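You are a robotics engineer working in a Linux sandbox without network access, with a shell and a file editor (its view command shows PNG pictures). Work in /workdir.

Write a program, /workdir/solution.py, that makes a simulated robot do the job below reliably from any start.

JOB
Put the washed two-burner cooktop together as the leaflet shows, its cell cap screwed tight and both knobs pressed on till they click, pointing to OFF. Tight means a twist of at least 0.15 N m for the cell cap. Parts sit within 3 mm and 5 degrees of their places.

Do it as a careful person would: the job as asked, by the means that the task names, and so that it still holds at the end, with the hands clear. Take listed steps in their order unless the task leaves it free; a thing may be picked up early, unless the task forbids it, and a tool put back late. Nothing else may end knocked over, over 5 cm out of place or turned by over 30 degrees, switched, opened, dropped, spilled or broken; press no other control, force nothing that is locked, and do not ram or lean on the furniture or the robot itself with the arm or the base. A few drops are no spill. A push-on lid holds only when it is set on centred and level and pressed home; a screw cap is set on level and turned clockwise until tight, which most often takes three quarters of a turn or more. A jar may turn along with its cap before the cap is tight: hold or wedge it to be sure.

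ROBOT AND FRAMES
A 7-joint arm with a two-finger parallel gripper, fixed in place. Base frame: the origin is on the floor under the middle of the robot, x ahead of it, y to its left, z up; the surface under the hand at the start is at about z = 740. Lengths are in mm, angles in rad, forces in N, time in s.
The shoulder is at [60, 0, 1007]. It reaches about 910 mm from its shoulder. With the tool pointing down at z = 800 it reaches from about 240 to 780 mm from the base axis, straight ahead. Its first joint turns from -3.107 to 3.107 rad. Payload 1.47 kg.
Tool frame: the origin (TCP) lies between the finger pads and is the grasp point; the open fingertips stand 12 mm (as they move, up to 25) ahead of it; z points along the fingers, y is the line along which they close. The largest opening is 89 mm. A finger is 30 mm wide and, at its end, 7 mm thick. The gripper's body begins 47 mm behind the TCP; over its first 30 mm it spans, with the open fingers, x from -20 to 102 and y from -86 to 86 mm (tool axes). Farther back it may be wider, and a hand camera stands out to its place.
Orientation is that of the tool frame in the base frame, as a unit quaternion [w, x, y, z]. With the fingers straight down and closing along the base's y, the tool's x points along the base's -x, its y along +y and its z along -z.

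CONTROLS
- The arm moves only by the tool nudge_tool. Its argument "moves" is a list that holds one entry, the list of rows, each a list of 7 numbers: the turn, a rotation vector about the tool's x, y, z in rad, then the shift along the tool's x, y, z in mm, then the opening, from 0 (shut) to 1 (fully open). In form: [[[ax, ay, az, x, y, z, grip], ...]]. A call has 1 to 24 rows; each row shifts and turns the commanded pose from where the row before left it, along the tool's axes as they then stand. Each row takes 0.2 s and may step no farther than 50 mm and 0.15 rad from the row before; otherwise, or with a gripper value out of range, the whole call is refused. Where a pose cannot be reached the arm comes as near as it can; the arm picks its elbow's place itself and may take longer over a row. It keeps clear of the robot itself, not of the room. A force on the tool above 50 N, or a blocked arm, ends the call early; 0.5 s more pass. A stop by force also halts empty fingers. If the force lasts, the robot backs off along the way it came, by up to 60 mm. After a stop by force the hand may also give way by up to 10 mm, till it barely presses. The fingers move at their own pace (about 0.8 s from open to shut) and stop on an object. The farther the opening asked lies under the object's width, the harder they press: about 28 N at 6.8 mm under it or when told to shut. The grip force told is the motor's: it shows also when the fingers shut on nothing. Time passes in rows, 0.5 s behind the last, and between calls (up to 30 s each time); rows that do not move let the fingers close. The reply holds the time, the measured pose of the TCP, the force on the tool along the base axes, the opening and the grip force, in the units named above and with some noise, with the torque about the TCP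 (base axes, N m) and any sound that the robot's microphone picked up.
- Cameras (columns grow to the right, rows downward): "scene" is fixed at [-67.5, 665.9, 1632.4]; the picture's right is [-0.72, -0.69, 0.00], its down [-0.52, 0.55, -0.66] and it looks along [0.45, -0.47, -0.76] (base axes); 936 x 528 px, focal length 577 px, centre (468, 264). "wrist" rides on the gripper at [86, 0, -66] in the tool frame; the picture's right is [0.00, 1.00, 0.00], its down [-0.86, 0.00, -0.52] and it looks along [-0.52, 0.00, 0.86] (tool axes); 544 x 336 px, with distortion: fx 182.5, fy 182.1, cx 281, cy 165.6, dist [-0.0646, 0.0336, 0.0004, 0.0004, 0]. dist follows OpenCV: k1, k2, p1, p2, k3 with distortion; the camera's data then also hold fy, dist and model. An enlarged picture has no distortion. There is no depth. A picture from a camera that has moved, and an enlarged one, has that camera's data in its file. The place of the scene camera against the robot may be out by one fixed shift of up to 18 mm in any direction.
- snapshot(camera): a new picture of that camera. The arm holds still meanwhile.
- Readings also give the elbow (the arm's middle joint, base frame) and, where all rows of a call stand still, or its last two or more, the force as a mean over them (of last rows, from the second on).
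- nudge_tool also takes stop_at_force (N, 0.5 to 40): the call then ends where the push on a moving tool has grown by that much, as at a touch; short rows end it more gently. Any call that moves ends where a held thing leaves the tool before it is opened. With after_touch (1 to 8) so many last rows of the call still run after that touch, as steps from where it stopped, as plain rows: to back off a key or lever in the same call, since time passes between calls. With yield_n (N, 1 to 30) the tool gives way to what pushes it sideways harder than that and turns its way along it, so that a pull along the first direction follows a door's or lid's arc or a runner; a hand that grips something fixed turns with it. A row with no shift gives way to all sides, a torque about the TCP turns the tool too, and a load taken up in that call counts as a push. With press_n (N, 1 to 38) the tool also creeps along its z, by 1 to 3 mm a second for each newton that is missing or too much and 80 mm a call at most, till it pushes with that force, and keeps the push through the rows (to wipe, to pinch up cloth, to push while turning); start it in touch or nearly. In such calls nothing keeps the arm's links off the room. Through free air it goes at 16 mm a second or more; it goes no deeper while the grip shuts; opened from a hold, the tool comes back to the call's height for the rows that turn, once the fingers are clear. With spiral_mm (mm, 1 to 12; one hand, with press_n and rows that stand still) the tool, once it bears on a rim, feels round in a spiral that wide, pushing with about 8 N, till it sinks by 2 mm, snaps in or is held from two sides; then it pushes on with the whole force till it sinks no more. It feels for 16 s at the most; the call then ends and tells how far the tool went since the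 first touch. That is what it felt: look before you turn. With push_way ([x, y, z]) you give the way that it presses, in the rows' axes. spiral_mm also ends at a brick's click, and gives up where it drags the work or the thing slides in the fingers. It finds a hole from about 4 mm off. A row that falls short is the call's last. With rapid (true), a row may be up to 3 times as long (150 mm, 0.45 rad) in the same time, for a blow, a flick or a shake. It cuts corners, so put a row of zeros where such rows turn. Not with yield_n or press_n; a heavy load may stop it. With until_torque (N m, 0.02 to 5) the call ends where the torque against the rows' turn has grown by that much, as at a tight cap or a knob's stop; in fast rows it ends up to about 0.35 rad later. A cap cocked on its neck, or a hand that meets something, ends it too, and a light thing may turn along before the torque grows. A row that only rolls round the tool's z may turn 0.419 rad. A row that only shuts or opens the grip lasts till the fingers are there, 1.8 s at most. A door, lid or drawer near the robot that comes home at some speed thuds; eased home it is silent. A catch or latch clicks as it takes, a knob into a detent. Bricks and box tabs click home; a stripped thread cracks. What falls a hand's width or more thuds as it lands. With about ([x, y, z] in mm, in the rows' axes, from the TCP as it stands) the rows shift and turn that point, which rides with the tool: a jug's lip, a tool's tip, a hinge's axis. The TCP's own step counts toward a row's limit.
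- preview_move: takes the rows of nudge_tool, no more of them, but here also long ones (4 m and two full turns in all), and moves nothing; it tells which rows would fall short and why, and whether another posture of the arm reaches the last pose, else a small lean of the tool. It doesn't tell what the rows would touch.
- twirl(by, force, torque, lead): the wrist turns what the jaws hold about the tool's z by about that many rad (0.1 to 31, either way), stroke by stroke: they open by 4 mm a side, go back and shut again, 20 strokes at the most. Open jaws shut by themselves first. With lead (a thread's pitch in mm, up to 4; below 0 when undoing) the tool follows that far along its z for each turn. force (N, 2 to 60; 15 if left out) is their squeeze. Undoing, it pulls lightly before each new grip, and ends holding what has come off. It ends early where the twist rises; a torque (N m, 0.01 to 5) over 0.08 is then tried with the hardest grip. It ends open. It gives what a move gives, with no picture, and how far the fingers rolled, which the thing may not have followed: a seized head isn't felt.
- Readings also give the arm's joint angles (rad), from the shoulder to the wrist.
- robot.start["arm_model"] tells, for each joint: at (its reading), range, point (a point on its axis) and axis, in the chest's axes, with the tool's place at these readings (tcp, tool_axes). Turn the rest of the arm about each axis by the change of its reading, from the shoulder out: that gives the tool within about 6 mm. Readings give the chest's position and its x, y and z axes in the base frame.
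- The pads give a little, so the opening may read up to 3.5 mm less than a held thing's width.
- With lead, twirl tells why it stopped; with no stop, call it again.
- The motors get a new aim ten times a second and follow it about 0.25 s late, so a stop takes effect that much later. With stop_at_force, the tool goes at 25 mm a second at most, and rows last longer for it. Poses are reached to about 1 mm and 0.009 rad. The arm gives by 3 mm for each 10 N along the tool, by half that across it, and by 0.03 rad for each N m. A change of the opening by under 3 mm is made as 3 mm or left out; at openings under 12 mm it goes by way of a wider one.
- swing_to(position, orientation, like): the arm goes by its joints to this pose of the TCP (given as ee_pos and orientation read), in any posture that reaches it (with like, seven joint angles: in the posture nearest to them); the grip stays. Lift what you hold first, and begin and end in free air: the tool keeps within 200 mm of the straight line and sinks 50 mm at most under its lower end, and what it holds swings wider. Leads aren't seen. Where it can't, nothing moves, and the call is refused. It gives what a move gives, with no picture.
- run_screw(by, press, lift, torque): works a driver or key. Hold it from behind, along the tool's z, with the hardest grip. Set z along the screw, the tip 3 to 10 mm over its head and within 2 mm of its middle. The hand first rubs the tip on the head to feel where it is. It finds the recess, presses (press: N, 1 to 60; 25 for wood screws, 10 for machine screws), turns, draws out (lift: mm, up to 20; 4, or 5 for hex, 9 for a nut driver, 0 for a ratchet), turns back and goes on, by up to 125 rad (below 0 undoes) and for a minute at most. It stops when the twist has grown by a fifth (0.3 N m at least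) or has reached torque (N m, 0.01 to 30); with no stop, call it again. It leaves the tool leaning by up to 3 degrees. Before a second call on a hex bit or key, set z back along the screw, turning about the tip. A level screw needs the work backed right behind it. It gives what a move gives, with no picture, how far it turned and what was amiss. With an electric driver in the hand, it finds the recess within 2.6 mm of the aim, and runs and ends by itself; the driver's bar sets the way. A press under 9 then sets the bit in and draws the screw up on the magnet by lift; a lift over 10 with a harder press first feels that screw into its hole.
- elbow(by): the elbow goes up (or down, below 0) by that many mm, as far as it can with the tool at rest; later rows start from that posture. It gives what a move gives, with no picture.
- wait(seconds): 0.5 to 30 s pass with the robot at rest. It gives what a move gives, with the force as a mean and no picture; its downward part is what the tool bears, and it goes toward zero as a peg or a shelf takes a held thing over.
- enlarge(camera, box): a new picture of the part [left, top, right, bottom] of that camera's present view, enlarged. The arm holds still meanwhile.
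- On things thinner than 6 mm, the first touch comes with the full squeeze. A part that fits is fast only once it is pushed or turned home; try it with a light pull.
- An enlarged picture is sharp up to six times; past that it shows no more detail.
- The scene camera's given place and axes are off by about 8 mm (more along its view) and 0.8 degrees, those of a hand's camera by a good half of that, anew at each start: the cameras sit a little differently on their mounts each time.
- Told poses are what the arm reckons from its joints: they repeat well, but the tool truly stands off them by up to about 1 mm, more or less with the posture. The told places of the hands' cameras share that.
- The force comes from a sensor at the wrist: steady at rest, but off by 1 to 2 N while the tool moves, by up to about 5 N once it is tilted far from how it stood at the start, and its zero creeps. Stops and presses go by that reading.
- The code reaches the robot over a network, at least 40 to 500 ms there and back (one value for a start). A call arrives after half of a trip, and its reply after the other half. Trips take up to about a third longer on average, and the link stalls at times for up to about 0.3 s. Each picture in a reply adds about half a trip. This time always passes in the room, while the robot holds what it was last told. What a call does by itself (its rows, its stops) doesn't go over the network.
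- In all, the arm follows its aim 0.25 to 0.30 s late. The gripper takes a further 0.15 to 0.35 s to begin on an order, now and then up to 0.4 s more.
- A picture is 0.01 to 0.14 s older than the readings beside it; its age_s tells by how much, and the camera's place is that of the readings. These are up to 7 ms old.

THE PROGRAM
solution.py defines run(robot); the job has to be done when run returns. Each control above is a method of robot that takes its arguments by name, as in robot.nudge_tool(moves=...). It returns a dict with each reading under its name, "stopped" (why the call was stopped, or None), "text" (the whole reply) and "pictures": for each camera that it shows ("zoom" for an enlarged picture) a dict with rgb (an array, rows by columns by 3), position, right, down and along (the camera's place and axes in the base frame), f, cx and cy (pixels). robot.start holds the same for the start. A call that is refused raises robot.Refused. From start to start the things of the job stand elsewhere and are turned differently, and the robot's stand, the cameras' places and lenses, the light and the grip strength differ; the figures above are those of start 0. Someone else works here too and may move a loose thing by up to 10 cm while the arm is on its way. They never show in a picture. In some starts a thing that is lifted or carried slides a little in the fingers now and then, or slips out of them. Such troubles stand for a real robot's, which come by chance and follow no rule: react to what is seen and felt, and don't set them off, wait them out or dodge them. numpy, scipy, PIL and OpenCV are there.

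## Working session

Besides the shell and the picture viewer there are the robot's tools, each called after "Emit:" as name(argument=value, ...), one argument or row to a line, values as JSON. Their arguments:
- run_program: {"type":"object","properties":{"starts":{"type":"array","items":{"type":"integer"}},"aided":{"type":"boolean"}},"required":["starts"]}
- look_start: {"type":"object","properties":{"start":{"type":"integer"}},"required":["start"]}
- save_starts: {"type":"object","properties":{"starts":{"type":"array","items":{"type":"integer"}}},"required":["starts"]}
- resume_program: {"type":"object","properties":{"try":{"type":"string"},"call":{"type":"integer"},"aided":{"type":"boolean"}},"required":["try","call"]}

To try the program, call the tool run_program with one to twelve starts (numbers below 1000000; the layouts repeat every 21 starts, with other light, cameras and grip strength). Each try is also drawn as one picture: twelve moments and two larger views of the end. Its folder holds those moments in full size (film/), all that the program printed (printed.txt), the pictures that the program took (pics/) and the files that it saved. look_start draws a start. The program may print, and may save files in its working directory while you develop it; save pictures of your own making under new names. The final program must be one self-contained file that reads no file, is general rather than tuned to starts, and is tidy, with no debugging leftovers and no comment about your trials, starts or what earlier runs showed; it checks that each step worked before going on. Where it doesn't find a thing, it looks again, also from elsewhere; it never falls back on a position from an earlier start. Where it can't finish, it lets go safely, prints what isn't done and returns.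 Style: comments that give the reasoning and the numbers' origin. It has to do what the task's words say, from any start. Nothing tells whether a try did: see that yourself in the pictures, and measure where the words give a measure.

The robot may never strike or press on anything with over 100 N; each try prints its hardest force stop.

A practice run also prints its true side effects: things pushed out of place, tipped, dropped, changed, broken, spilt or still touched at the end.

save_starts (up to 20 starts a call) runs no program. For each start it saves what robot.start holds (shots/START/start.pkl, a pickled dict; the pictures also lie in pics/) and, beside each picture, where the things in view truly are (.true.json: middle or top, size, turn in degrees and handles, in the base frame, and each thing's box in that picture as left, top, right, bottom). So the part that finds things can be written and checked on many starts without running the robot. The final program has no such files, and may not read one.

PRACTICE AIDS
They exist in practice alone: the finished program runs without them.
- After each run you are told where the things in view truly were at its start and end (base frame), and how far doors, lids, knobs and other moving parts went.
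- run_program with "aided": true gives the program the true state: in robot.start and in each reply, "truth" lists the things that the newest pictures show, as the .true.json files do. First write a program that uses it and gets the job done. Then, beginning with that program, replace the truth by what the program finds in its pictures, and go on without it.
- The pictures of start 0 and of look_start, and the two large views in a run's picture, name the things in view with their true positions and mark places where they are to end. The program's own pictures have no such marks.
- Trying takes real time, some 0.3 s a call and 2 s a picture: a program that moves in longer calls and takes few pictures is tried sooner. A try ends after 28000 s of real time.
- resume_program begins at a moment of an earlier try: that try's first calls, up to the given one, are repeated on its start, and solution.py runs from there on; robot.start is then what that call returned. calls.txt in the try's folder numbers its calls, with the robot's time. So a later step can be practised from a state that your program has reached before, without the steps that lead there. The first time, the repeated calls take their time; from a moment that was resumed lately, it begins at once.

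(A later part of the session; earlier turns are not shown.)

```bash
cd /workdir; grep -H calibration runs/026*/log.txt runs/018*/log.txt| sed 's/runs.//; s/.log.txt//; s/  */ /g' | cut -c1-150; ls runs/026_start28/pics | head -40 | tr '\n' ' '; head -48 runs/026_start28/calls.txt | tr '\n' ';'
```

```text
026_start21:58s calibration [ 3.08 3.24 2.47 0.31 -0.47 -0.85] [564.77 0.06 814.69] -0.01 11 0.18 1.22 [0.79 0.68 0.73] [ 86.39 -0.02 -66.27]
026_start22:58s calibration [ 3.06 -7.13 5.88 -0.12 0.27 0.15] [514.83 0.4 814.98] 0.08 11 0.25 1.35 [-0.25 -0.63 0.65] [ 86.28 0.1 -66.22]
026_start23:70s calibration [ 3.71 3.54 -1.41 0.75 0.01 0.64] [514.94 1.61 815.26] 0.34 11 0.14 1.08 [0.04 0.82 0.59] [ 86.47 0.03 -66.3 ]
026_start24:55s calibration [ 0.03 -3.3 -0.82 -0.45 1.1 -0.48] [515.36 100.58 815.29] 0.11 11 0.12 1.10 [ 0.63 -0.35 0.63] [ 86.46 -0. -66.25]
026_start25:62s calibration [ 2.19 -0.93 1.2 0.22 -0.23 -0.8 ] [515.14 0.37 815.24] 0.04 11 0.14 0.80 [ 0.32 -0.7 0.48] [ 86.47 -0.09 -66.28]
026_start26:60s calibration [ 3.28 -1.29 3.34 -0.25 -0. 0.16] [514.76 -99.95 814.88] 0.06 11 0.12 0.87 [-0.38 0.67 0.79] [ 86.48 -0.04 -66.06]
026_start27:58s calibration [ 0.3 -4.01 11.97 0.05 0.07 0.56] [564.67 -0.58 814.66] -0.03 11 0.15 1.50 [1.14 0.39 1.47] [ 86.43 -0.03 -65.68]
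026_start28:55s calibration [ 5.08 -3.07 11.22 -3.33 -1.12 -0.93] [513.5 -0.21 815.13] 0.37 9 0.63 6.17 [ 0.04 -0.71 1.07] [ 86.38 0.07 -65.84]
026_start29:62s calibration [-2.38 -3.02 1.55 -0.04 -0.66 -0.68] [515.29 0.49 814.99] 0.10 11 0.16 1.21 [0.92 0.23 0.76] [ 86.48 -0.08 -66.38]
026_start30:61s calibration [ -1.28 -2.79 -12.36 0.28 -0.67 0.18] [514.5 100.42 814.67] 0.07 11 0.12 1.55 [-0.65 -0.7 1.09] [ 85.8 0.05 -65.07]
026_start31:58s calibration [-2.27 0.49 1.87 -0.19 0.86 0.58] [515.01 0.66 815.05] 0.18 11 0.14 0.86 [-0.26 0.65 0.73] [ 86.45 0.11 -66.11]
026_start32:62s calibration [-2. 1.96 -1.13 -0.51 -0.25 0.22] [514.88 -0.07 815.16] -0.03 11 0.16 0.66 [ 0.77 -0.29 0.7 ] [ 86.37 -0.08 -66.2 ]
018_start0:48s calibration [ 1.2 0.91 7.5 0.6 -0.51 0.51] [565.33 0.15 815.39] 0.11 11 0.20 0.97 [ 0.2 -0.78 0.04] [ 86.56 0.1 -66.8 ]
018_start10:45s calibration [ 4.25 -3.11 1.93 0.78 0.13 -0.44] [515.14 0.2 815.29] 0.05 11 0.13 0.82 [-0.86 -0.27 0.53] [ 86.56 0.03 -66.39]
018_start11:48s calibration [-1.4 -1.93 -5.32 -0.16 0.39 -0.83] [515.07 0.24 815.19] 0.00 11 0.11 1.04 [0.22 0.84 0.63] [ 86.47 -0.07 -66.33]
018_start12:49s calibration [-0.91 -1.8 2.04 -0.3 -0.57 -0.55] [515.09 0.29 815.32] 0.06 11 0.13 1.10 [0.88 0.49 0.59] [ 86.39 -0.17 -66.42]
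018_start17:54s calibration [ 2.02 1.12 -2.58 0.63 -0.65 0.28] [515.58 -99.21 814.91] 0.17 11 0.22 0.83 [0.19 1.1 0.84] [ 86.5 0.06 -66.24]
018_start18:49s calibration [ 0.66 0.38 2.55 0.05 -0.73 -0.21] [515.2 0.1 815.3] 0.04 11 0.10 0.73 [-0.96 -0.11 0.56] [ 86.46 0.01 -66.4 ]
018_start19:52s calibration [ 4.93 -4.2 -2.88 0.38 -0.34 -0.01] [564.67 -0.16 815.25] 0.01 11 0.07 1.03 [ 0.29 -0.85 0.59] [ 86.45 -0.03 -66.34]
018_start2:45s calibration [-2.05 1.4 -2.46 0.15 -0.6 -0.86] [514.73 -0.05 814.9 ] 0.03 11 0.12 0.86 [0.9 0.57 1.01] [ 86.46 -0.02 -66.05]
018_start3:46s calibration [ 2.03 0.39 8.81 1.27 0.14 -0.13] [515.22 100.36 815.17] 0.03 11 0.09 1.27 [ 0.71 -0.77 1.04] [ 86.46 0.01 -66.05]
018_start5:45s calibration [ 1.84 2.9 -0.87 -0.56 0.2 -0.28] [514.56 -99.31 814.76] 0.20 11 0.10 0.95 [0.85 0.79 1.01] [ 86.42 0.06 -66.1 ]
018_start8:50s calibration [ 2.29 -1.94 -6.36 0.44 1.01 -0.53] [515.5 -0.34 815.16] -0.06 11 0.14 1.01 [0.56 0.79 0.63] [ 86.43 0.02 -66.21]
018_start9:47s calibration [-2.37 -6.07 0.15 0.58 -0.38 -0.06] [514.98 100.18 814.84] 0.10 11 0.14 1.39 [-0.42 -0.95 0.58] [ 86.37 0.04 -66.64]
000_scene.json 000_scene.png 000_wrist.json 000_wrist.png 003_zoom.json 003_zoom.png 008_zoom.json 008_zoom.png 009_zoom.json 009_zoom.png 014_zoom.json 014_zoom.png 019_zoom.json 019_zoom.png 024_zoom.json 024_zoom.png 029_zoom.json 029_zoom.png 030_zoom.json 030_zoom.png 035_zoom.json 035_zoom.png 040_zoom.json 040_zoom.png 045_zoom.json 045_zoom.png 050_zoom.json 050_zoom.png 054_zoom.json 054_zoom.png 057_zoom.json 057_zoom.png 061_zoom.json 061_zoom.png 064_zoom.json 064_zoom.png 068_zoom.json 068_zoom.png 071_zoom.json 071_zoom.png 1 3.6 s swing_to;2 4.5 s nudge_tool;3 4.6 s enlarge;4 7.7 s nudge_tool;5 8.7 s elbow;6 9.8 s wait;7 9.9 s enlarge;8 10.2 s enlarge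;9 12.1 s nudge_tool;10 13.1 s elbow;11 14.2 s wait;12 14.3 s enlarge;13 17.5 s nudge_tool;14 18.4 s elbow;15 19.6 s wait;16 19.7 s enlarge;17 23.1 s nudge_tool;18 24.0 s elbow;19 25.1 s wait;20 25.3 s enlarge;21 28.6 s nudge_tool;22 29.6 s elbow;23 30.7 s wait;24 30.8 s enlarge;25 31.0 s enlarge;26 34.4 s nudge_tool;27 35.3 s elbow;28 36.5 s wait;29 36.6 s enlarge;30 42.1 s nudge_tool;31 43.1 s elbow;32 44.2 s wait;33 44.4 s enlarge;34 47.7 s nudge_tool;35 48.6 s elbow;36 49.8 s wait;37 49.9 s enlarge;38 53.2 s nudge_tool;39 54.2 s elbow;40 55.3 s wait;41 55.4 s enlarge;42 69.9 s nudge_tool;43 70.8 s elbow;44 71.0 s enlarge;45 73.3 s nudge_tool;46 74.3 s elbow;47 74.4 s enlarge;48 77.0 s nudge_tool;
```

```bash
cd /workdir && wc -l src/*.py && cat src/a_geom.py src/b_vision.py
```

```text
  268 src/a_geom.py
  356 src/b_vision.py
  235 src/c_arm.py
  162 src/d_room.py
  241 src/e_eyes.py
  135 src/f_grasp.py
  207 src/g_hand.py
  224 src/h_job.py
 1828 total
"""Puts the two-burner cooktop together in the order of its leaflet.

Every part is found with the hand camera by laying a model of its edges over
enlarged pictures. The same fit tells how a part sits in the fingers and
whether it has ended on its seat. Lengths are in mm, angles in rad, and poses
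are 4 x 4 matrices in the base frame.
"""
import collections
import functools
import itertools

import cv2
import numpy as np
from scipy.linalg import eigvalsh
from scipy.optimize import least_squares
from scipy.spatial.transform import Rotation

X, Y, Z = np.eye(3)
TABLE_Z = 740.0                           # from the robot's description
SHOULDER = np.array([60.0, 0.0, 1007.0])  # likewise
MAX_OPENING = 88.8                        # as the open gripper reads


class Trouble(Exception):
    """A step did not work; the text says what was seen or felt."""


class Missing(Trouble):
    """A search of the whole table found nothing, so a further attempt is of no use."""


# ---------------------------------------------------------------- geometry

def turn(vector):
    return Rotation.from_rotvec(vector).as_matrix()


def turn_of(matrix):
    return Rotation.from_matrix(matrix).as_rotvec()


def frame(position=(0, 0, 0), axes=np.eye(3)):
    pose = np.eye(4)
    pose[:3, :3], pose[:3, 3] = axes, position
    return pose


def upright(position, yaw=0.0):
    return frame(position, turn(Z * yaw))


def shifted(pose, by):
    return frame(by) @ pose


def spun(pose, vector, about):
    axes = turn(vector)
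    return frame(about - axes @ about, axes) @ pose


def carry(pose, points):
    return points @ pose[:3, :3].T + pose[:3, 3]


def at(pose):
    return pose[:3, 3]


def yaw_of(pose):
    return np.arctan2(pose[1, 0] - pose[0, 1], pose[0, 0] + pose[1, 1])


def tilt_of(pose):
    return np.arccos(np.clip(pose[2, 2], -1, 1))


def apart(a, b):
    """Level distance between two poses."""
    return np.linalg.norm(at(a)[:2] - at(b)[:2])


def heading(angle):
    return np.array([np.cos(angle), np.sin(angle), 0.0])


def bearing(point):
    """The direction of a point from the arm's first axis."""
    return np.arctan2(point[1] - SHOULDER[1], point[0] - SHOULDER[0])


def wrap(angle, period=2 * np.pi):
    return (angle + period / 2) % period - period / 2


def pointing_down(yaw, lean=0.0):
    """Tool axes: x (the camera's side) along yaw, and the fingers leaning
    toward that side about the closing line, which so stays level."""
    return turn(Z * yaw) @ np.diag([1.0, -1.0, -1.0]) @ turn(Y * lean)


def grid(reach, step, axes=(X, Y)):
    """Shifts of up to reach along each of the axes."""
    line = np.arange(-int(reach / step), int(reach / step) + 1) * step
    return np.array(list(itertools.product(line, repeat=len(axes)))) @ np.array(axes)


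def crosses_box(points, eye, low, high):
    """Which of the sight lines from the points to the eye pass through a box."""
    way = eye - points
    way[np.abs(way) < 1e-9] = 1e-9
    a, b = (low - points) / way, (high - points) / way
    enter, leave = np.minimum(a, b).max(1), np.maximum(a, b).min(1)
    return (enter < leave) & (leave > 0) & (enter < 1)


# ------------------------------------------------------------------ shapes

BLACK, STEEL, YELLOW, BLUE = range(4)


class Shape:
    """A turned body, given by its (radius, height) outline, with upright plates on it.

    The origin is the middle of its foot. `rims` are the outline's corners that
    show as edges from above, `under` those that show only from the side or
    from below. A plate is (direction, half thickness, outline); `marks` are
    printed lines. `paint` gives its colours, each from a height upward.
    """
    CELL = 0.25  # mm; raster for the test of what the body hides

    def __init__(self, outline, paint, rims, under=(), plates=(), marks=(), period=None):
        self.outline = np.array(outline, float)
        self.plates = [(heading(a), half, np.array(o, float)) for a, half, o in plates]
        self.period = period  # the turn after which it looks the same; None if round
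        corners = np.vstack([self.outline] + [o for _, _, o in self.plates])
        self.radius, self.height = corners.max(0)
        self.middle = Z * self.height / 2
        self.spacing = self.radius / 16 + 0.3
        self.masks = [self._raster(o) for o in [self.outline] + [o for _, _, o in self.plates]]
        pieces = [self._circle(*self.outline[i]) for i in rims]
        pieces += [self._line(a, b) for a, b in marks]
        for way, half, o in self.plates:
            for side in (-half, half):
                face = o[:, :1] * way + o[:, 1:] * Z + side * np.cross(Z, way)
                pieces += [self._line(a, b) for a, b in zip(face, np.roll(face, -1, 0))]
            top = o[o[:, 1] == o[:, 1].max()]
            for middle in top[:, :1] * way + top[:, 1:] * Z:
                across = half * np.cross(Z, way)
                pieces.append(self._line(middle - across, middle + across))
        self.upper = np.vstack(pieces)
        self.all_round = np.vstack(pieces + [self._circle(*self.outline[i]) for i in under])
        sides = list(zip(self.outline, np.roll(self.outline, -1, 0)))
        self.walls = [(a, b) for a, b in sides if a[0] > 0 and b[1] > a[1] + 3]
        faces = np.vstack([self._face(a, b) for a, b in sides if np.linalg.norm(b - a) > 4 and a[0] + b[0] > 0])
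        self.faces, self.normals = faces[:, :3], faces[:, 3:]
        self.paint = np.array([paint[max(z for z in paint if z <= point[2])] for point in self.faces])
        # Points on its outside, one for each cube of a quarter of its radius.
        points = np.vstack([self.all_round] + [self._circle(r, z) for r, z in self.outline])[:, :3]
        cubes = np.round(points / [self.radius / 4, self.radius / 4, 1])
        self.skin = points[np.unique(cubes, axis=0, return_index=True)[1]]

    def _raster(self, outline):
        size = np.array([self.height + 2, 2 * self.radius + 2]) / self.CELL
        mask = np.zeros(size.astype(int), np.uint8)
        cv2.fillPoly(mask, [np.round((outline + [self.radius + 1, 1]) / self.CELL).astype(np.int32)], 1)
        return cv2.erode(mask, np.ones((3, 3), np.uint8)) > 0

    def _circle(self, radius, height):
        angle = np.linspace(0, 2 * np.pi, max(16, int(2 * np.pi * radius / self.spacing)), endpoint=False)
        c, s, zero = np.cos(angle), np.sin(angle), 0 * angle
        return np.c_[radius * c, radius * s, zero + height, -s, c, zero]

    def _face(self, a, b):
        """Points and outward normals on the face that one side of the outline sweeps."""
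        length = np.linalg.norm(b - a)
        shares = [0.5] if length < 10 else [0.25, 0.75]
        circles = np.vstack([self._circle(*(a + share * (b - a)))[::4] for share in shares])
        dr, dz = (b - a) / length
        return np.c_[circles[:, :3], dz * np.cross(circles[:, 3:], Z) - dr * Z]

    def _line(self, a, b):
        a, b = np.array(a, float), np.array(b, float)
        length = np.linalg.norm(b - a)
        n = max(1, int(length / self.spacing))
        share = (np.arange(n)[:, None] + 0.5) / n
        return np.c_[a + share * (b - a), np.tile((b - a) / length, (n, 1))]

    def _filled(self, mask, u, z):
        rows = np.clip(np.round((z + 1) / self.CELL).astype(int), 0, mask.shape[0] - 1)
        cols = np.clip(np.round((u + self.radius + 1) / self.CELL).astype(int), 0, mask.shape[1] - 1)
        return mask[rows, cols]

    def hides(self, points, eye):
        """Which points (own axes) the body hides from the eye."""
        way = eye - points
        way /= np.linalg.norm(way, axis=1, keepdims=True)
        steps = np.geomspace(8.5, 2.2 * self.radius + self.height, 36) - 8  # closest near the point
        q = points[:, None] + way[:, None] * steps[:, None]
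        solid = self._filled(self.masks[0], np.hypot(q[..., 0], q[..., 1]), q[..., 2])
        for (along, half, _), mask in zip(self.plates, self.masks[1:]):
            within = np.abs(q @ np.cross(Z, along)) < half - 0.2
            solid |= within & self._filled(mask, q @ along, q[..., 2])
        return solid.any(1)

    def edges(self, eye, every=1):
        """Points and tangents of the edges that an eye (own axes) sees, its walls' outlines included."""
        distance, side = np.hypot(eye[0], eye[1]), np.arctan2(eye[1], eye[0])
        pieces = [self.upper if eye[2] > 0.6 * distance else self.all_round]
        for a, b in self.walls:
            level_radius = a[0] + (b[0] - a[0]) / (b[1] - a[1]) * (eye[2] - a[1])  # of its cone, at the eye
            if distance > 1.2 * abs(level_radius):
                for sign in (-1, 1):
                    way = heading(side + sign * np.arccos(level_radius / distance))
                    pieces.append(self._line(a[0] * way + a[1] * Z, b[0] * way + b[1] * Z))
        edges = np.vstack(pieces)[::every]
        edges = edges[~self.hides(edges[:, :3], eye)]
        return edges[:, :3], edges[:, 3:]


# All outlines were measured on enlarged pictures, to about 0.2 mm.

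def cup_shape(r, stem):
    return Shape([(0, 0), (stem, 0), (stem, 16), (stem + 4, 16), (r, 20), (r, 32), (r - 3, 32),
                  (r - 4, 31), (r - 4, 25), (stem - 4.3, 25), (0, 25)],
                 {0: STEEL}, rims=[4, 5, 6, 7, 9], under=[1, 2])


def ring_shape(r, bore):
    return Shape([(bore, 0), (r - 7.6, 0), (r - 6.4, 1.2), (r - 6.4, 6), (r, 6), (r, 16), (r - 1, 17),
                  (bore + 1, 17), (bore, 16)], {0: YELLOW}, rims=[4, 5, 6, 7, 8], under=[0, 1, 2, 3])


def cover_shape(r, spigot):
    return Shape([(0, 0), (spigot - 1.2, 0), (spigot, 1.2), (spigot, 6), (r, 6), (r, 13), (r / 2, 14.5), (0, 15)],
                 {0: BLACK}, rims=[4, 5], under=[1, 2, 3])


def socket_shape(bore):
    return Shape([(bore, 0), (21, 0), (21, 16), (19, 18), (bore + 1.6, 18), (bore, 16.4)],
                 {0: STEEL}, rims=[1, 2, 3, 4, 5])


PRONG = [(43, 66), (44, 60), (86, 53), (84, 14), (95.5, 10), (98, 52), (97, 66)]
POINTER = [(3, -1.7, 25.6), (16.1, -1.7, 25.6), (16.1, 1.7, 25.6), (3, 1.7, 25.6)]
SHAPES = {
    "cell": Shape([(0, 0), (13, 0), (13, 37), (13, 47), (12, 48), (3.5, 48), (3.5, 50), (0, 50)],
                  {0: BLUE, 37: YELLOW}, rims=[1, 2, 3, 4, 6]),
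    "cap": Shape([(19, 0), (21, 0), (21, 20), (19, 22), (0, 22), (0, 19), (17.5, 19), (17.5, 1.5)],
                 {0: BLACK}, rims=[1, 2, 3], under=[0, 6, 7]),
    "drip ring": Shape([(21.7, 0), (72, 0), (80, 16.3), (76.6, 16.3), (70, 1.5), (25, 1.5), (24.5, 8), (21.7, 8)],
                       {0: STEEL}, rims=[2, 3, 4, 6, 7], under=[0, 1]),
    "large cup": cup_shape(28, 15),
    "small cup": cup_shape(22, 11),
    "large ring": ring_shape(30, 16),
    "small ring": ring_shape(24, 10),
    "large cover": cover_shape(29, 15.6),
    "small cover": cover_shape(23, 9.6),
    "pot stand": Shape([(82, 0), (87, 0), (87, 14), (82, 14)], {0: BLACK}, rims=[0, 1, 2, 3],
                       plates=[(k * np.pi / 2, 2.5, PRONG) for k in range(4)], period=np.pi / 2),
    "knob": Shape([(0, 0), (19, 0.5), (19, 6.3), (17, 8.4), (0, 8.4)], {0: BLACK}, rims=[1, 2, 3],
                  plates=[(0, 7, [(-17, 8.4), (17, 8.4), (17, 24.3), (-17, 24.3)])], period=2 * np.pi,
                  marks=list(zip(POINTER, POINTER[1:] + POINTER[:1]))),
    "large socket": socket_shape(15.4),
    "small socket": socket_shape(11.4),
    "holder": Shape([(13.6, 0), (17.2, 0), (17.2, 8), (16.2, 9), (14.6, 9), (13.6, 8)],
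                    {0: BLACK}, rims=[1, 2, 3, 4, 5]),
    "spindle": Shape([(0, 0), (3, 0), (3, 11.8), (2, 14), (0, 14)], {0: YELLOW}, rims=[1, 2, 3]),
}


# ------------------------------------------------------------------ vision

def edge_field(log_image):
    """Edge direction per pixel, as (cos, sin) of its double angle, of length 0 to 1.

    Anything well over the picture's grain counts alike, so that neither the
    light nor a glare spot outweighs the faint edges of a black part.
    """
    gx = cv2.Sobel(log_image, cv2.CV_32F, 1, 0, scale=1 / 8)
    gy = cv2.Sobel(log_image, cv2.CV_32F, 0, 1, scale=1 / 8)
    xx, xy, yy = (gx * gx).sum(2), (gx * gy).sum(2), (gy * gy).sum(2)
    power = xx + yy
    grain = max(np.sqrt(np.median(power[power > 0])), 0.003)
    return np.dstack([xx - yy, 2 * xy]) / (power + (2 * grain) ** 2)[..., None], grain


def sample(image, uv):
    flat = uv.reshape(len(uv), -1, 2).astype(np.float32)
    values = cv2.remap(image, flat[..., 0], flat[..., 1], cv2.INTER_LINEAR, borderMode=cv2.BORDER_REPLICATE)
    return values.reshape(uv.shape[:-1] + image.shape[2:])


def agreement(field, uv, normals):
    """Per pixel, -1 to 1: is there an edge in the picture that has this normal?"""
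    double = np.c_[normals[:, 0] ** 2 - normals[:, 1] ** 2, 2 * normals[:, 0] * normals[:, 1]]
    return (sample(field, uv) * double).sum(-1)


def excess(colour, a, b):
    """By what share one channel outweighs another; such ratios hold in any light."""
    colour = np.asarray(colour, np.float32)
    return (colour[..., a] - colour[..., b]) / (colour[..., a] + colour[..., b] + 20)


def told_pose(picture):
    u, _, vt = np.linalg.svd(np.c_[picture["right"], picture["down"], picture["along"]])
    return frame(picture["position"], u @ vt)


class View:
    """An enlarged (so undistorted) picture, and the boxes that stand in its way."""

    def __init__(self, picture, blinds=()):
        self.rgb = picture["rgb"]
        self.size = np.array(self.rgb.shape[1::-1])
        self.focal = picture["f"]
        self.centre = np.array([picture["cx"], picture["cy"]]) - 0.5
        self.told = self.camera = told_pose(picture)
        self.blinds = list(blinds)
        self.log = cv2.GaussianBlur(np.log(self.rgb.astype(np.float32) + 60), (0, 0), 0.9)
        self.field, self.grain = edge_field(self.log)

    def project(self, points):
        local = (points - at(self.camera)) @ self.camera[:3, :3]
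        return self.centre + self.focal * local[..., :2] / np.maximum(local[..., 2:], 1.0)

    def on_level(self, uv, level):
        """Where the sight lines through pixels meet a level plane."""
        rays = np.concatenate([(uv - self.centre) / self.focal, 0 * uv[..., :1] + 1], -1) @ self.camera[:3, :3].T
        return at(self.camera) + rays * (level - self.camera[2, 3]) / np.minimum(rays[..., 2:], -0.2)

    def scale(self, point):
        """Pixels per mm at a point."""
        return self.focal / max((point - at(self.camera)) @ self.camera[:3, 2], 1.0)

    def sees(self, points):
        uv = self.project(points)
        free = ((uv > 2) & (uv < self.size - 3)).all(1)
        for pose, low, high in self.blinds:
            back = np.linalg.inv(pose)
            free &= ~crosses_box(carry(back, points), carry(back, at(self.camera)), low, high)
        return free

    def edges(self, shape, pose, above=-1.0, every=1):
< truncated lines 355-369 >
...:-1] * [1, -1]
        values = sum(sample(self.log, line + k * along) for k in (-1.5, 0, 1.5)) / 3
        slope = np.linalg.norm(values[:, 2:] - values[:, :-2], axis=2)
        before, middle, after = slope[:, :-2], slope[:, 1:-1], slope[:, 2:]
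        steps = steps[2:-2]
        merit = (middle >= before) * (middle > after) * middle / (middle + 8 * self.grain)
        merit *= np.exp(-0.5 * (steps / reach) ** 2)
        i, k = np.arange(len(points)), merit.argmax(1)
        a, b, c = before[i, k], middle[i, k], after[i, k]
        offset = steps[k] + np.clip(0.25 * (a - c) / np.minimum(a - 2 * b + c, -1e-9), -0.5, 0.5)
        return offset, (merit.max(1) > 0) * b ** 2 / (b ** 2 + (5 * self.grain) ** 2)

    def colour(self, points):
        free = self.sees(points)
        return np.median(sample(self.rgb, self.project(points[free])), 0) if free.any() else None

    def paints(self):
        """Per pixel: could it be BLACK, STEEL, YELLOW, BLUE? The green top is none of them."""
        rgb = cv2.GaussianBlur(self.rgb.astype(np.float32), (0, 0), 1.0)
        blue = excess(rgb, 2, 1) > 0.06
        yellow = (excess(rgb, 0, 2) > 0.25) & (excess(rgb, 0, 1) < 0.25)
        plain = ~blue & ~yellow & (np.abs(excess(rgb, 1, 0) + 0.05) < 0.09)
        brightness = rgb.sum(2) / np.percentile(rgb.sum(2), 70)
        return np.dstack([plain & (brightness < 0.7), plain & (brightness > 0.35), yellow, blue]).astype(np.float32)

    def painted(self, shape, pose, shifts=np.zeros((1, 3))):
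        """For each shift, the share of a shape's faces in view that show its colours."""
        eye = carry(np.linalg.inv(pose), at(self.camera))
        facing = ((eye - shape.faces) * shape.normals).sum(1) > 0.4 * np.linalg.norm(eye - shape.middle)
        shown = facing & ~shape.hides(shape.faces, eye) & self.sees(carry(pose, shape.faces))
        if not shown.any():
            return np.zeros(len(shifts))
        paints = sample(self.paints, self.project(carry(pose, shape.faces[shown]) + shifts[:, None]))
        return paints[:, np.arange(shown.sum()), shape.paint[shown]].mean(1)


class Fit:
    """A shape laid over views: how well its edges agree (0 to 1), on the whole and in the
    direction where they agree least, over how many mm, and what share of them is in view."""

    def __init__(self, views, shape, pose, above=-1.0):
        self.pose = pose
        self.match, self.weakest, self.length, self.seen = np.mean([self.judge(v, shape, above) for v in views], 0)

    def judge(self, view, shape, above):
        points, normals, seen = view.edges(shape, self.pose, above)
        if len(points) < 12:
            return 0.0, 0.0, 0.0, seen
        slack = np.hypot(0.6, 0.25 * view.scale(at(self.pose)))  # pixels: blur, and the model's error
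        offset, weight = view.nearest_edges(points, normals, 1.5 * slack)
        found = agreement(view.field, view.project(points) + normals * offset[:, None], normals)
        found = np.maximum(found, 0) * (weight > 0) * np.exp(-0.5 * (offset / slack) ** 2)
        weakest = eigvalsh(normals.T * found @ normals, normals.T @ normals + np.eye(2))[0]
        return found.mean(), weakest, len(points) * shape.spacing, seen

    @property
    def evidence(self):
        """A wrong shape of a like size still gets about a third of its outline to agree."""
        return max(self.match - 0.35, 0.02 * self.match) * self.length


def search(view, shape, poses, shifts, blur, above=-1.0, most=1, by_paint=False):
    """The best few of the poses under the best of the shifts; edges may be off by blur mm."""
    field = cv2.GaussianBlur(view.field, (0, 0), max(0.5, blur * view.scale(at(poses[0]))))
    peaks = []
    for pose in poses:
        points, normals, _ = view.edges(shape, pose, above, every=1 + len(shape.upper) // 250)
        if len(points) >= 12:
            # Few edges agree by chance more easily than many, hence the root.
            scores = agreement(field, view.project(points + shifts[:, None]), normals).sum(1) / np.sqrt(len(points))
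            if by_paint:
                scores *= view.painted(shape, pose, shifts) ** 2
            for _ in range(1 + most // len(poses)):
                best = scores.argmax()
                peaks.append((scores[best], shifted(pose, shifts[best])))
                scores[np.linalg.norm(shifts - shifts[best], axis=1) < 3 * blur] = -np.inf
    return [pose for _, pose in sorted(peaks, key=lambda peak: -peak[0])[:most]] or poses[:1]


def refine(views, shape, pose, slides, spins=(), above=-1.0, reach=1.5):
    """Gauss-Newton fit of the shape's edges, which are at first sought within reach mm.
    It is free to slide along and spin about the given axes."""
    slides, spins = np.reshape(slides, (-1, 3)), np.reshape(spins, (-1, 3)) / shape.radius
    for near in [reach, 0.7 * reach, 1.0, 0.6, 0.35, 0.25, 0.25]:
        middle, terms = carry(pose, shape.middle), []
        for view in views:
            points, normals, _ = view.edges(shape, pose, above)
            if len(points) >= 12:
                pixels = max(near * view.scale(middle), 1.5)
                offset, weight = view.nearest_edges(points, normals, pixels)
                ways, uv = [*slides, *(np.cross(axis, points - middle) for axis in spins)], view.project(points)
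                slopes = [((view.project(points + 0.1 * way) - uv) * normals).sum(1) * 10 for way in ways]
                terms.append(np.column_stack([offset, weight, 0 * offset + 0.4 * pixels, *slopes]))
        if not terms:
            break
        terms = np.vstack(terms)
        (offset, weight, spread), slopes = terms[:, :3].T, terms[:, 3:]
        step = np.zeros(slopes.shape[1])
        for _ in range(4):
            weighted = slopes.T * weight / (1 + ((offset - slopes @ step) / spread) ** 2)
            step = np.linalg.solve(weighted @ slopes + 0.3 * np.eye(len(step)), weighted @ offset)
        pose = shifted(spun(pose, step[len(slides):] @ spins, middle), step[:len(slides)] @ slides)
    return Fit(views, shape, pose, above)


def best_of(fits):
    return max(fits, key=lambda fit: fit.match)


def pointer_contrast(view, pose):
    """How many times brighter a knob's fin is where the white pointer should be than at its other end."""
    stripe = np.array([(x, 0, 25.5) for x in range(4, 15, 2)])
    ahead, behind = (view.colour(carry(pose, stripe * [sign, 1, 1])) for sign in (1, -1))
    return 1.0 if ahead is None or behind is None else (ahead.sum() + 30) / (behind.sum() + 30)


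def fit_resting(view, kind, pose, reach, any_yaw=False, give=2.0, above=-1.0):
    """Fits a thing that rests within reach mm of a pose, tilted just so, within give mm of its height."""
    shape = SHAPES[kind]
    step = max(0.7, reach / 12, 0.8 / view.scale(at(pose)))
    spins = [Z] if shape.period or abs(pose[2, 2]) < 0.95 else []

    def turned(span, count):
        yaws = np.linspace(-span, span, count) if spins else [0]
        return [spun(pose, Z * yaw, carry(pose, shape.middle)) for yaw in yaws]

    if spins and any_yaw:
        span = min(shape.period, np.pi) / 2
        blur = max(step, shape.radius * span / 24)
        pose = search(view, shape, turned(span, 25), grid(reach, blur), 0.7 * blur, above)[0]
        reach = 2 * blur
    # Circles within circles agree in part at several places, so a few of those are followed up.
    starts = search(view, shape, turned(3 * step / shape.radius, 5), grid(reach, step), 0.7 * step, above,
                    most=4 if give else 1)
    fits = []
    for start in starts + [pose] * bool(give):
        if kind == "knob" and tilt_of(pose) < 0.5 and pointer_contrast(view, start) < 1:
            start = start @ upright((0, 0, 0), np.pi)  # its outline is the same both ways round
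        fits.append(refine([view], shape, start, (X, Y), spins, above, 2 * step))
        if give:
            fits.append(refine([view], shape, fits[-1].pose, (X, Y, Z), spins, above, 2 * step))
    return best_of(fit for fit in fits if abs(fit.pose[2, 3] - pose[2, 3]) <= give + 0.01)


def attitudes(kind):
    """Orientations that cover every way up, about 0.25 rad apart; the large rings cannot stand on edge."""
    shape = SHAPES[kind]
    large = shape.radius > 50
    step = 0.17 if large else 0.25
    rolls = np.arange(0, min(shape.period, np.pi) - 0.01, np.pi / (16 if large else 8)) if shape.period else [0]
    return [turn(heading(side) * tilt) @ turn(Z * roll)
            for tilt in (np.arange(0, 1.3, step) if large else np.linspace(0, np.pi, 13))
            for side in np.linspace(0, 2 * np.pi, 1 + int(2 * np.pi * np.sin(tilt) / step), endpoint=False)
            for roll in rolls]


def fit_tumbled(views, kind, point, reach):
    """Fits a thing that lies any way up, its middle within reach mm of the first view's sight
    line through a point. A second view tells how far along that line, and tilts from their mirror images."""
    shape, first = SHAPES[kind], views[0]
    step = shape.radius / 20 + 1.5

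    def free_fit(seen_in, start, spins=(X, Y, Z)):
        fit = refine(seen_in, shape, start, (X, Y, Z), spins, reach=1.3 * step)
        # Seen edge-on, a disc agrees with any straight line, but neither across it nor in its colour.
        paint = np.mean([view.painted(shape, fit.pose) for view in seen_in])
        fit.match = min(fit.match, fit.weakest + 0.12) * min(1.0, paint / 0.6)
        fit.length *= paint ** 2
        return fit

    poses = [frame(point - axes @ shape.middle, axes) for axes in attitudes(kind)]
    shifts = grid(reach, step, first.camera[:3, :2].T)
    fits = [free_fit([first], start) for band in np.array_split(poses, 5)  # the best few of each range of tilts
            for start in search(first, shape, list(band), shifts, 0.7 * step, most=6, by_paint=True)]
    standing = fit_resting(first, kind, frame(point - shape.middle), reach, any_yaw=True, give=0)
    fits.append(free_fit([first], standing.pose))
    if kind == "knob":  # its attitudes leave open at which end the pointer is
        fits += [free_fit([first], fit.pose @ upright((0, 0, 0), np.pi)) for fit in fits]
    if len(views) > 1:
        starts, fits = [fit.pose for fit in sorted(fits, key=lambda fit: -fit.evidence)[:12]], []
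        for start in starts:
            ray = carry(start, shape.middle) - at(first.camera)
            shifts = grid(60, 1.5, [ray / np.linalg.norm(ray)])
            fits.append(free_fit(views, search(views[1], shape, [start], shifts, 1.5, by_paint=True)[0]))
    fit = max(fits, key=lambda fit: fit.evidence)
    if tilt_of(fit.pose) < 0.3:  # a slight tilt counts only if it fits clearly better than none
        level = fit_resting(first, kind, upright(at(fit.pose), yaw_of(fit.pose)), 3, any_yaw=True, give=0)
        level = free_fit(views, level.pose, [Z] if shape.period else [])
        if level.match > fit.match - 0.05:
            return level
    return fit


# The circles (radius, height) by which each thing is first picked out from above.
CIRCLES = {
    "cell": [(13, 47)], "cap": [(21, 20)], "knob": [(19, 6)],
    "drip ring": [(80, 16)], "pot stand": [(87, 14), (82, 14)],
    "large cup": [(28, 32)], "small cup": [(22, 32)],
    "large ring": [(29.5, 16.5), (16.5, 16.5)], "small ring": [(23.5, 16.5), (10.5, 16.5)],
    "large cover": [(29, 13)], "small cover": [(23, 13)],
    "large socket": [(15.4, 16.4)], "small socket": [(11.4, 16.4)], "holder": [(17.2, 8)],
}


def right_colours(view, kind, pose):
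    """Tells like outlines apart by the colour of their tops."""
    def on_circle(radius, height):
        return view.colour(carry(pose, np.array([radius * heading(a) + height * Z for a in np.arange(24) * np.pi / 12])))

    shape = SHAPES[kind]
    family = kind if kind in ("drip ring", "pot stand") else kind.split()[-1]
    radius, height = {"cell": (8, 48), "ring": (shape.radius - 7, 17), "cup": (shape.radius - 1.5, 32),
                      "drip ring": (45, 2), "pot stand": (84.5, 14)}.get(family, (shape.radius / 2, shape.height))
    top = on_circle(radius, height)
    if top is None:
        return False
    if family in ("cell", "ring"):
        return excess(top, 0, 2) > 0.2
    if excess(top, 0, 2) > 0.3 or excess(top, 1, 0) > 0.06:
        return False
    if family == "cup":  # a dark jet in the middle of a bright bowl
        jet = on_circle(3, 25)
        return jet is None or top.sum() > 1.3 * jet.sum()
    return True


def on_table(view, kind, pose):
    """The green top shows round the thing; so it doesn't round what is printed on the leaflet."""
    around = carry(pose, np.array([(SHAPES[kind].radius + 9) * heading(a) for a in np.arange(24) * np.pi / 12]))
    around = around[view.sees(around)]
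    return len(around) > 0 and (excess(sample(view.rgb, view.project(around)), 1, 0) > 0.03).mean() > 0.3


def spot(view, kinds, level, most=3, least=0.4):
    """Things of these kinds that stand on a level surface anywhere in a view, as (kind, Fit)."""
    eye = at(view.camera)
    ground = view.on_level(np.array([[0.0, 0], [1, 0], [0, 1], [1, 1]]) * view.size, level)[:, :2]
    low, high = np.maximum(ground.min(0), eye[:2] - 600), np.minimum(ground.max(0), eye[:2] + 600)
    pitch = max(0.7, (high - low).max() / 700)
    xs, ys = np.meshgrid(np.arange(low[0], high[0], pitch), np.arange(low[1], high[1], pitch))
    uv = view.project(np.dstack([xs, ys, 0 * xs + level]))
    field = edge_field(sample(view.log, uv))[0] * ((uv > 2) & (uv < view.size - 3)).all(2)[..., None]
    found = []
    for kind in kinds:
        # Drawn on the surface, a raised circle is still one, scaled about the point under the camera.
        grow = (eye[2] - level) / (eye[2] - level - CIRCLES[kind][0][1])
        radii = [radius * grow / pitch for radius, _ in CIRCLES[kind]]
        half = int(max(radii)) + 4
        u, v = np.meshgrid(np.arange(-half, half + 1.0), np.arange(-half, half + 1.0))
        ring = sum(np.exp(-0.5 * (np.hypot(u, v) - radius) ** 2) for radius in radii)
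        ring /= ring.sum() * (u * u + v * v + 1e-9)
        score = cv2.filter2D(field[..., 0], -1, ring * (u * u - v * v), borderType=cv2.BORDER_CONSTANT)
        score += cv2.filter2D(field[..., 1], -1, ring * 2 * u * v, borderType=cv2.BORDER_CONSTANT)
        for _ in range(most):
            row, col = np.unravel_index(score.argmax(), score.shape)
            if score[row, col] < 0.25:
                break
            cv2.circle(score, (int(col), int(row)), int(15 / pitch), 0, -1)
            middle = eye[:2] + (np.array([xs[row, col], ys[row, col]]) - eye[:2]) / grow
            pose = frame([*middle, level])
            if right_colours(view, kind, pose) and (kind in FIXTURES or on_table(view, kind, pose)):
                fit = fit_resting(view, kind, pose, 3.0, any_yaw=True, give=0)
                if fit.match > least and fit.seen > 0.5 and (kind != "knob" or pointer_contrast(view, fit.pose) > 1.3):
                    found.append((kind, fit))
    return found
```

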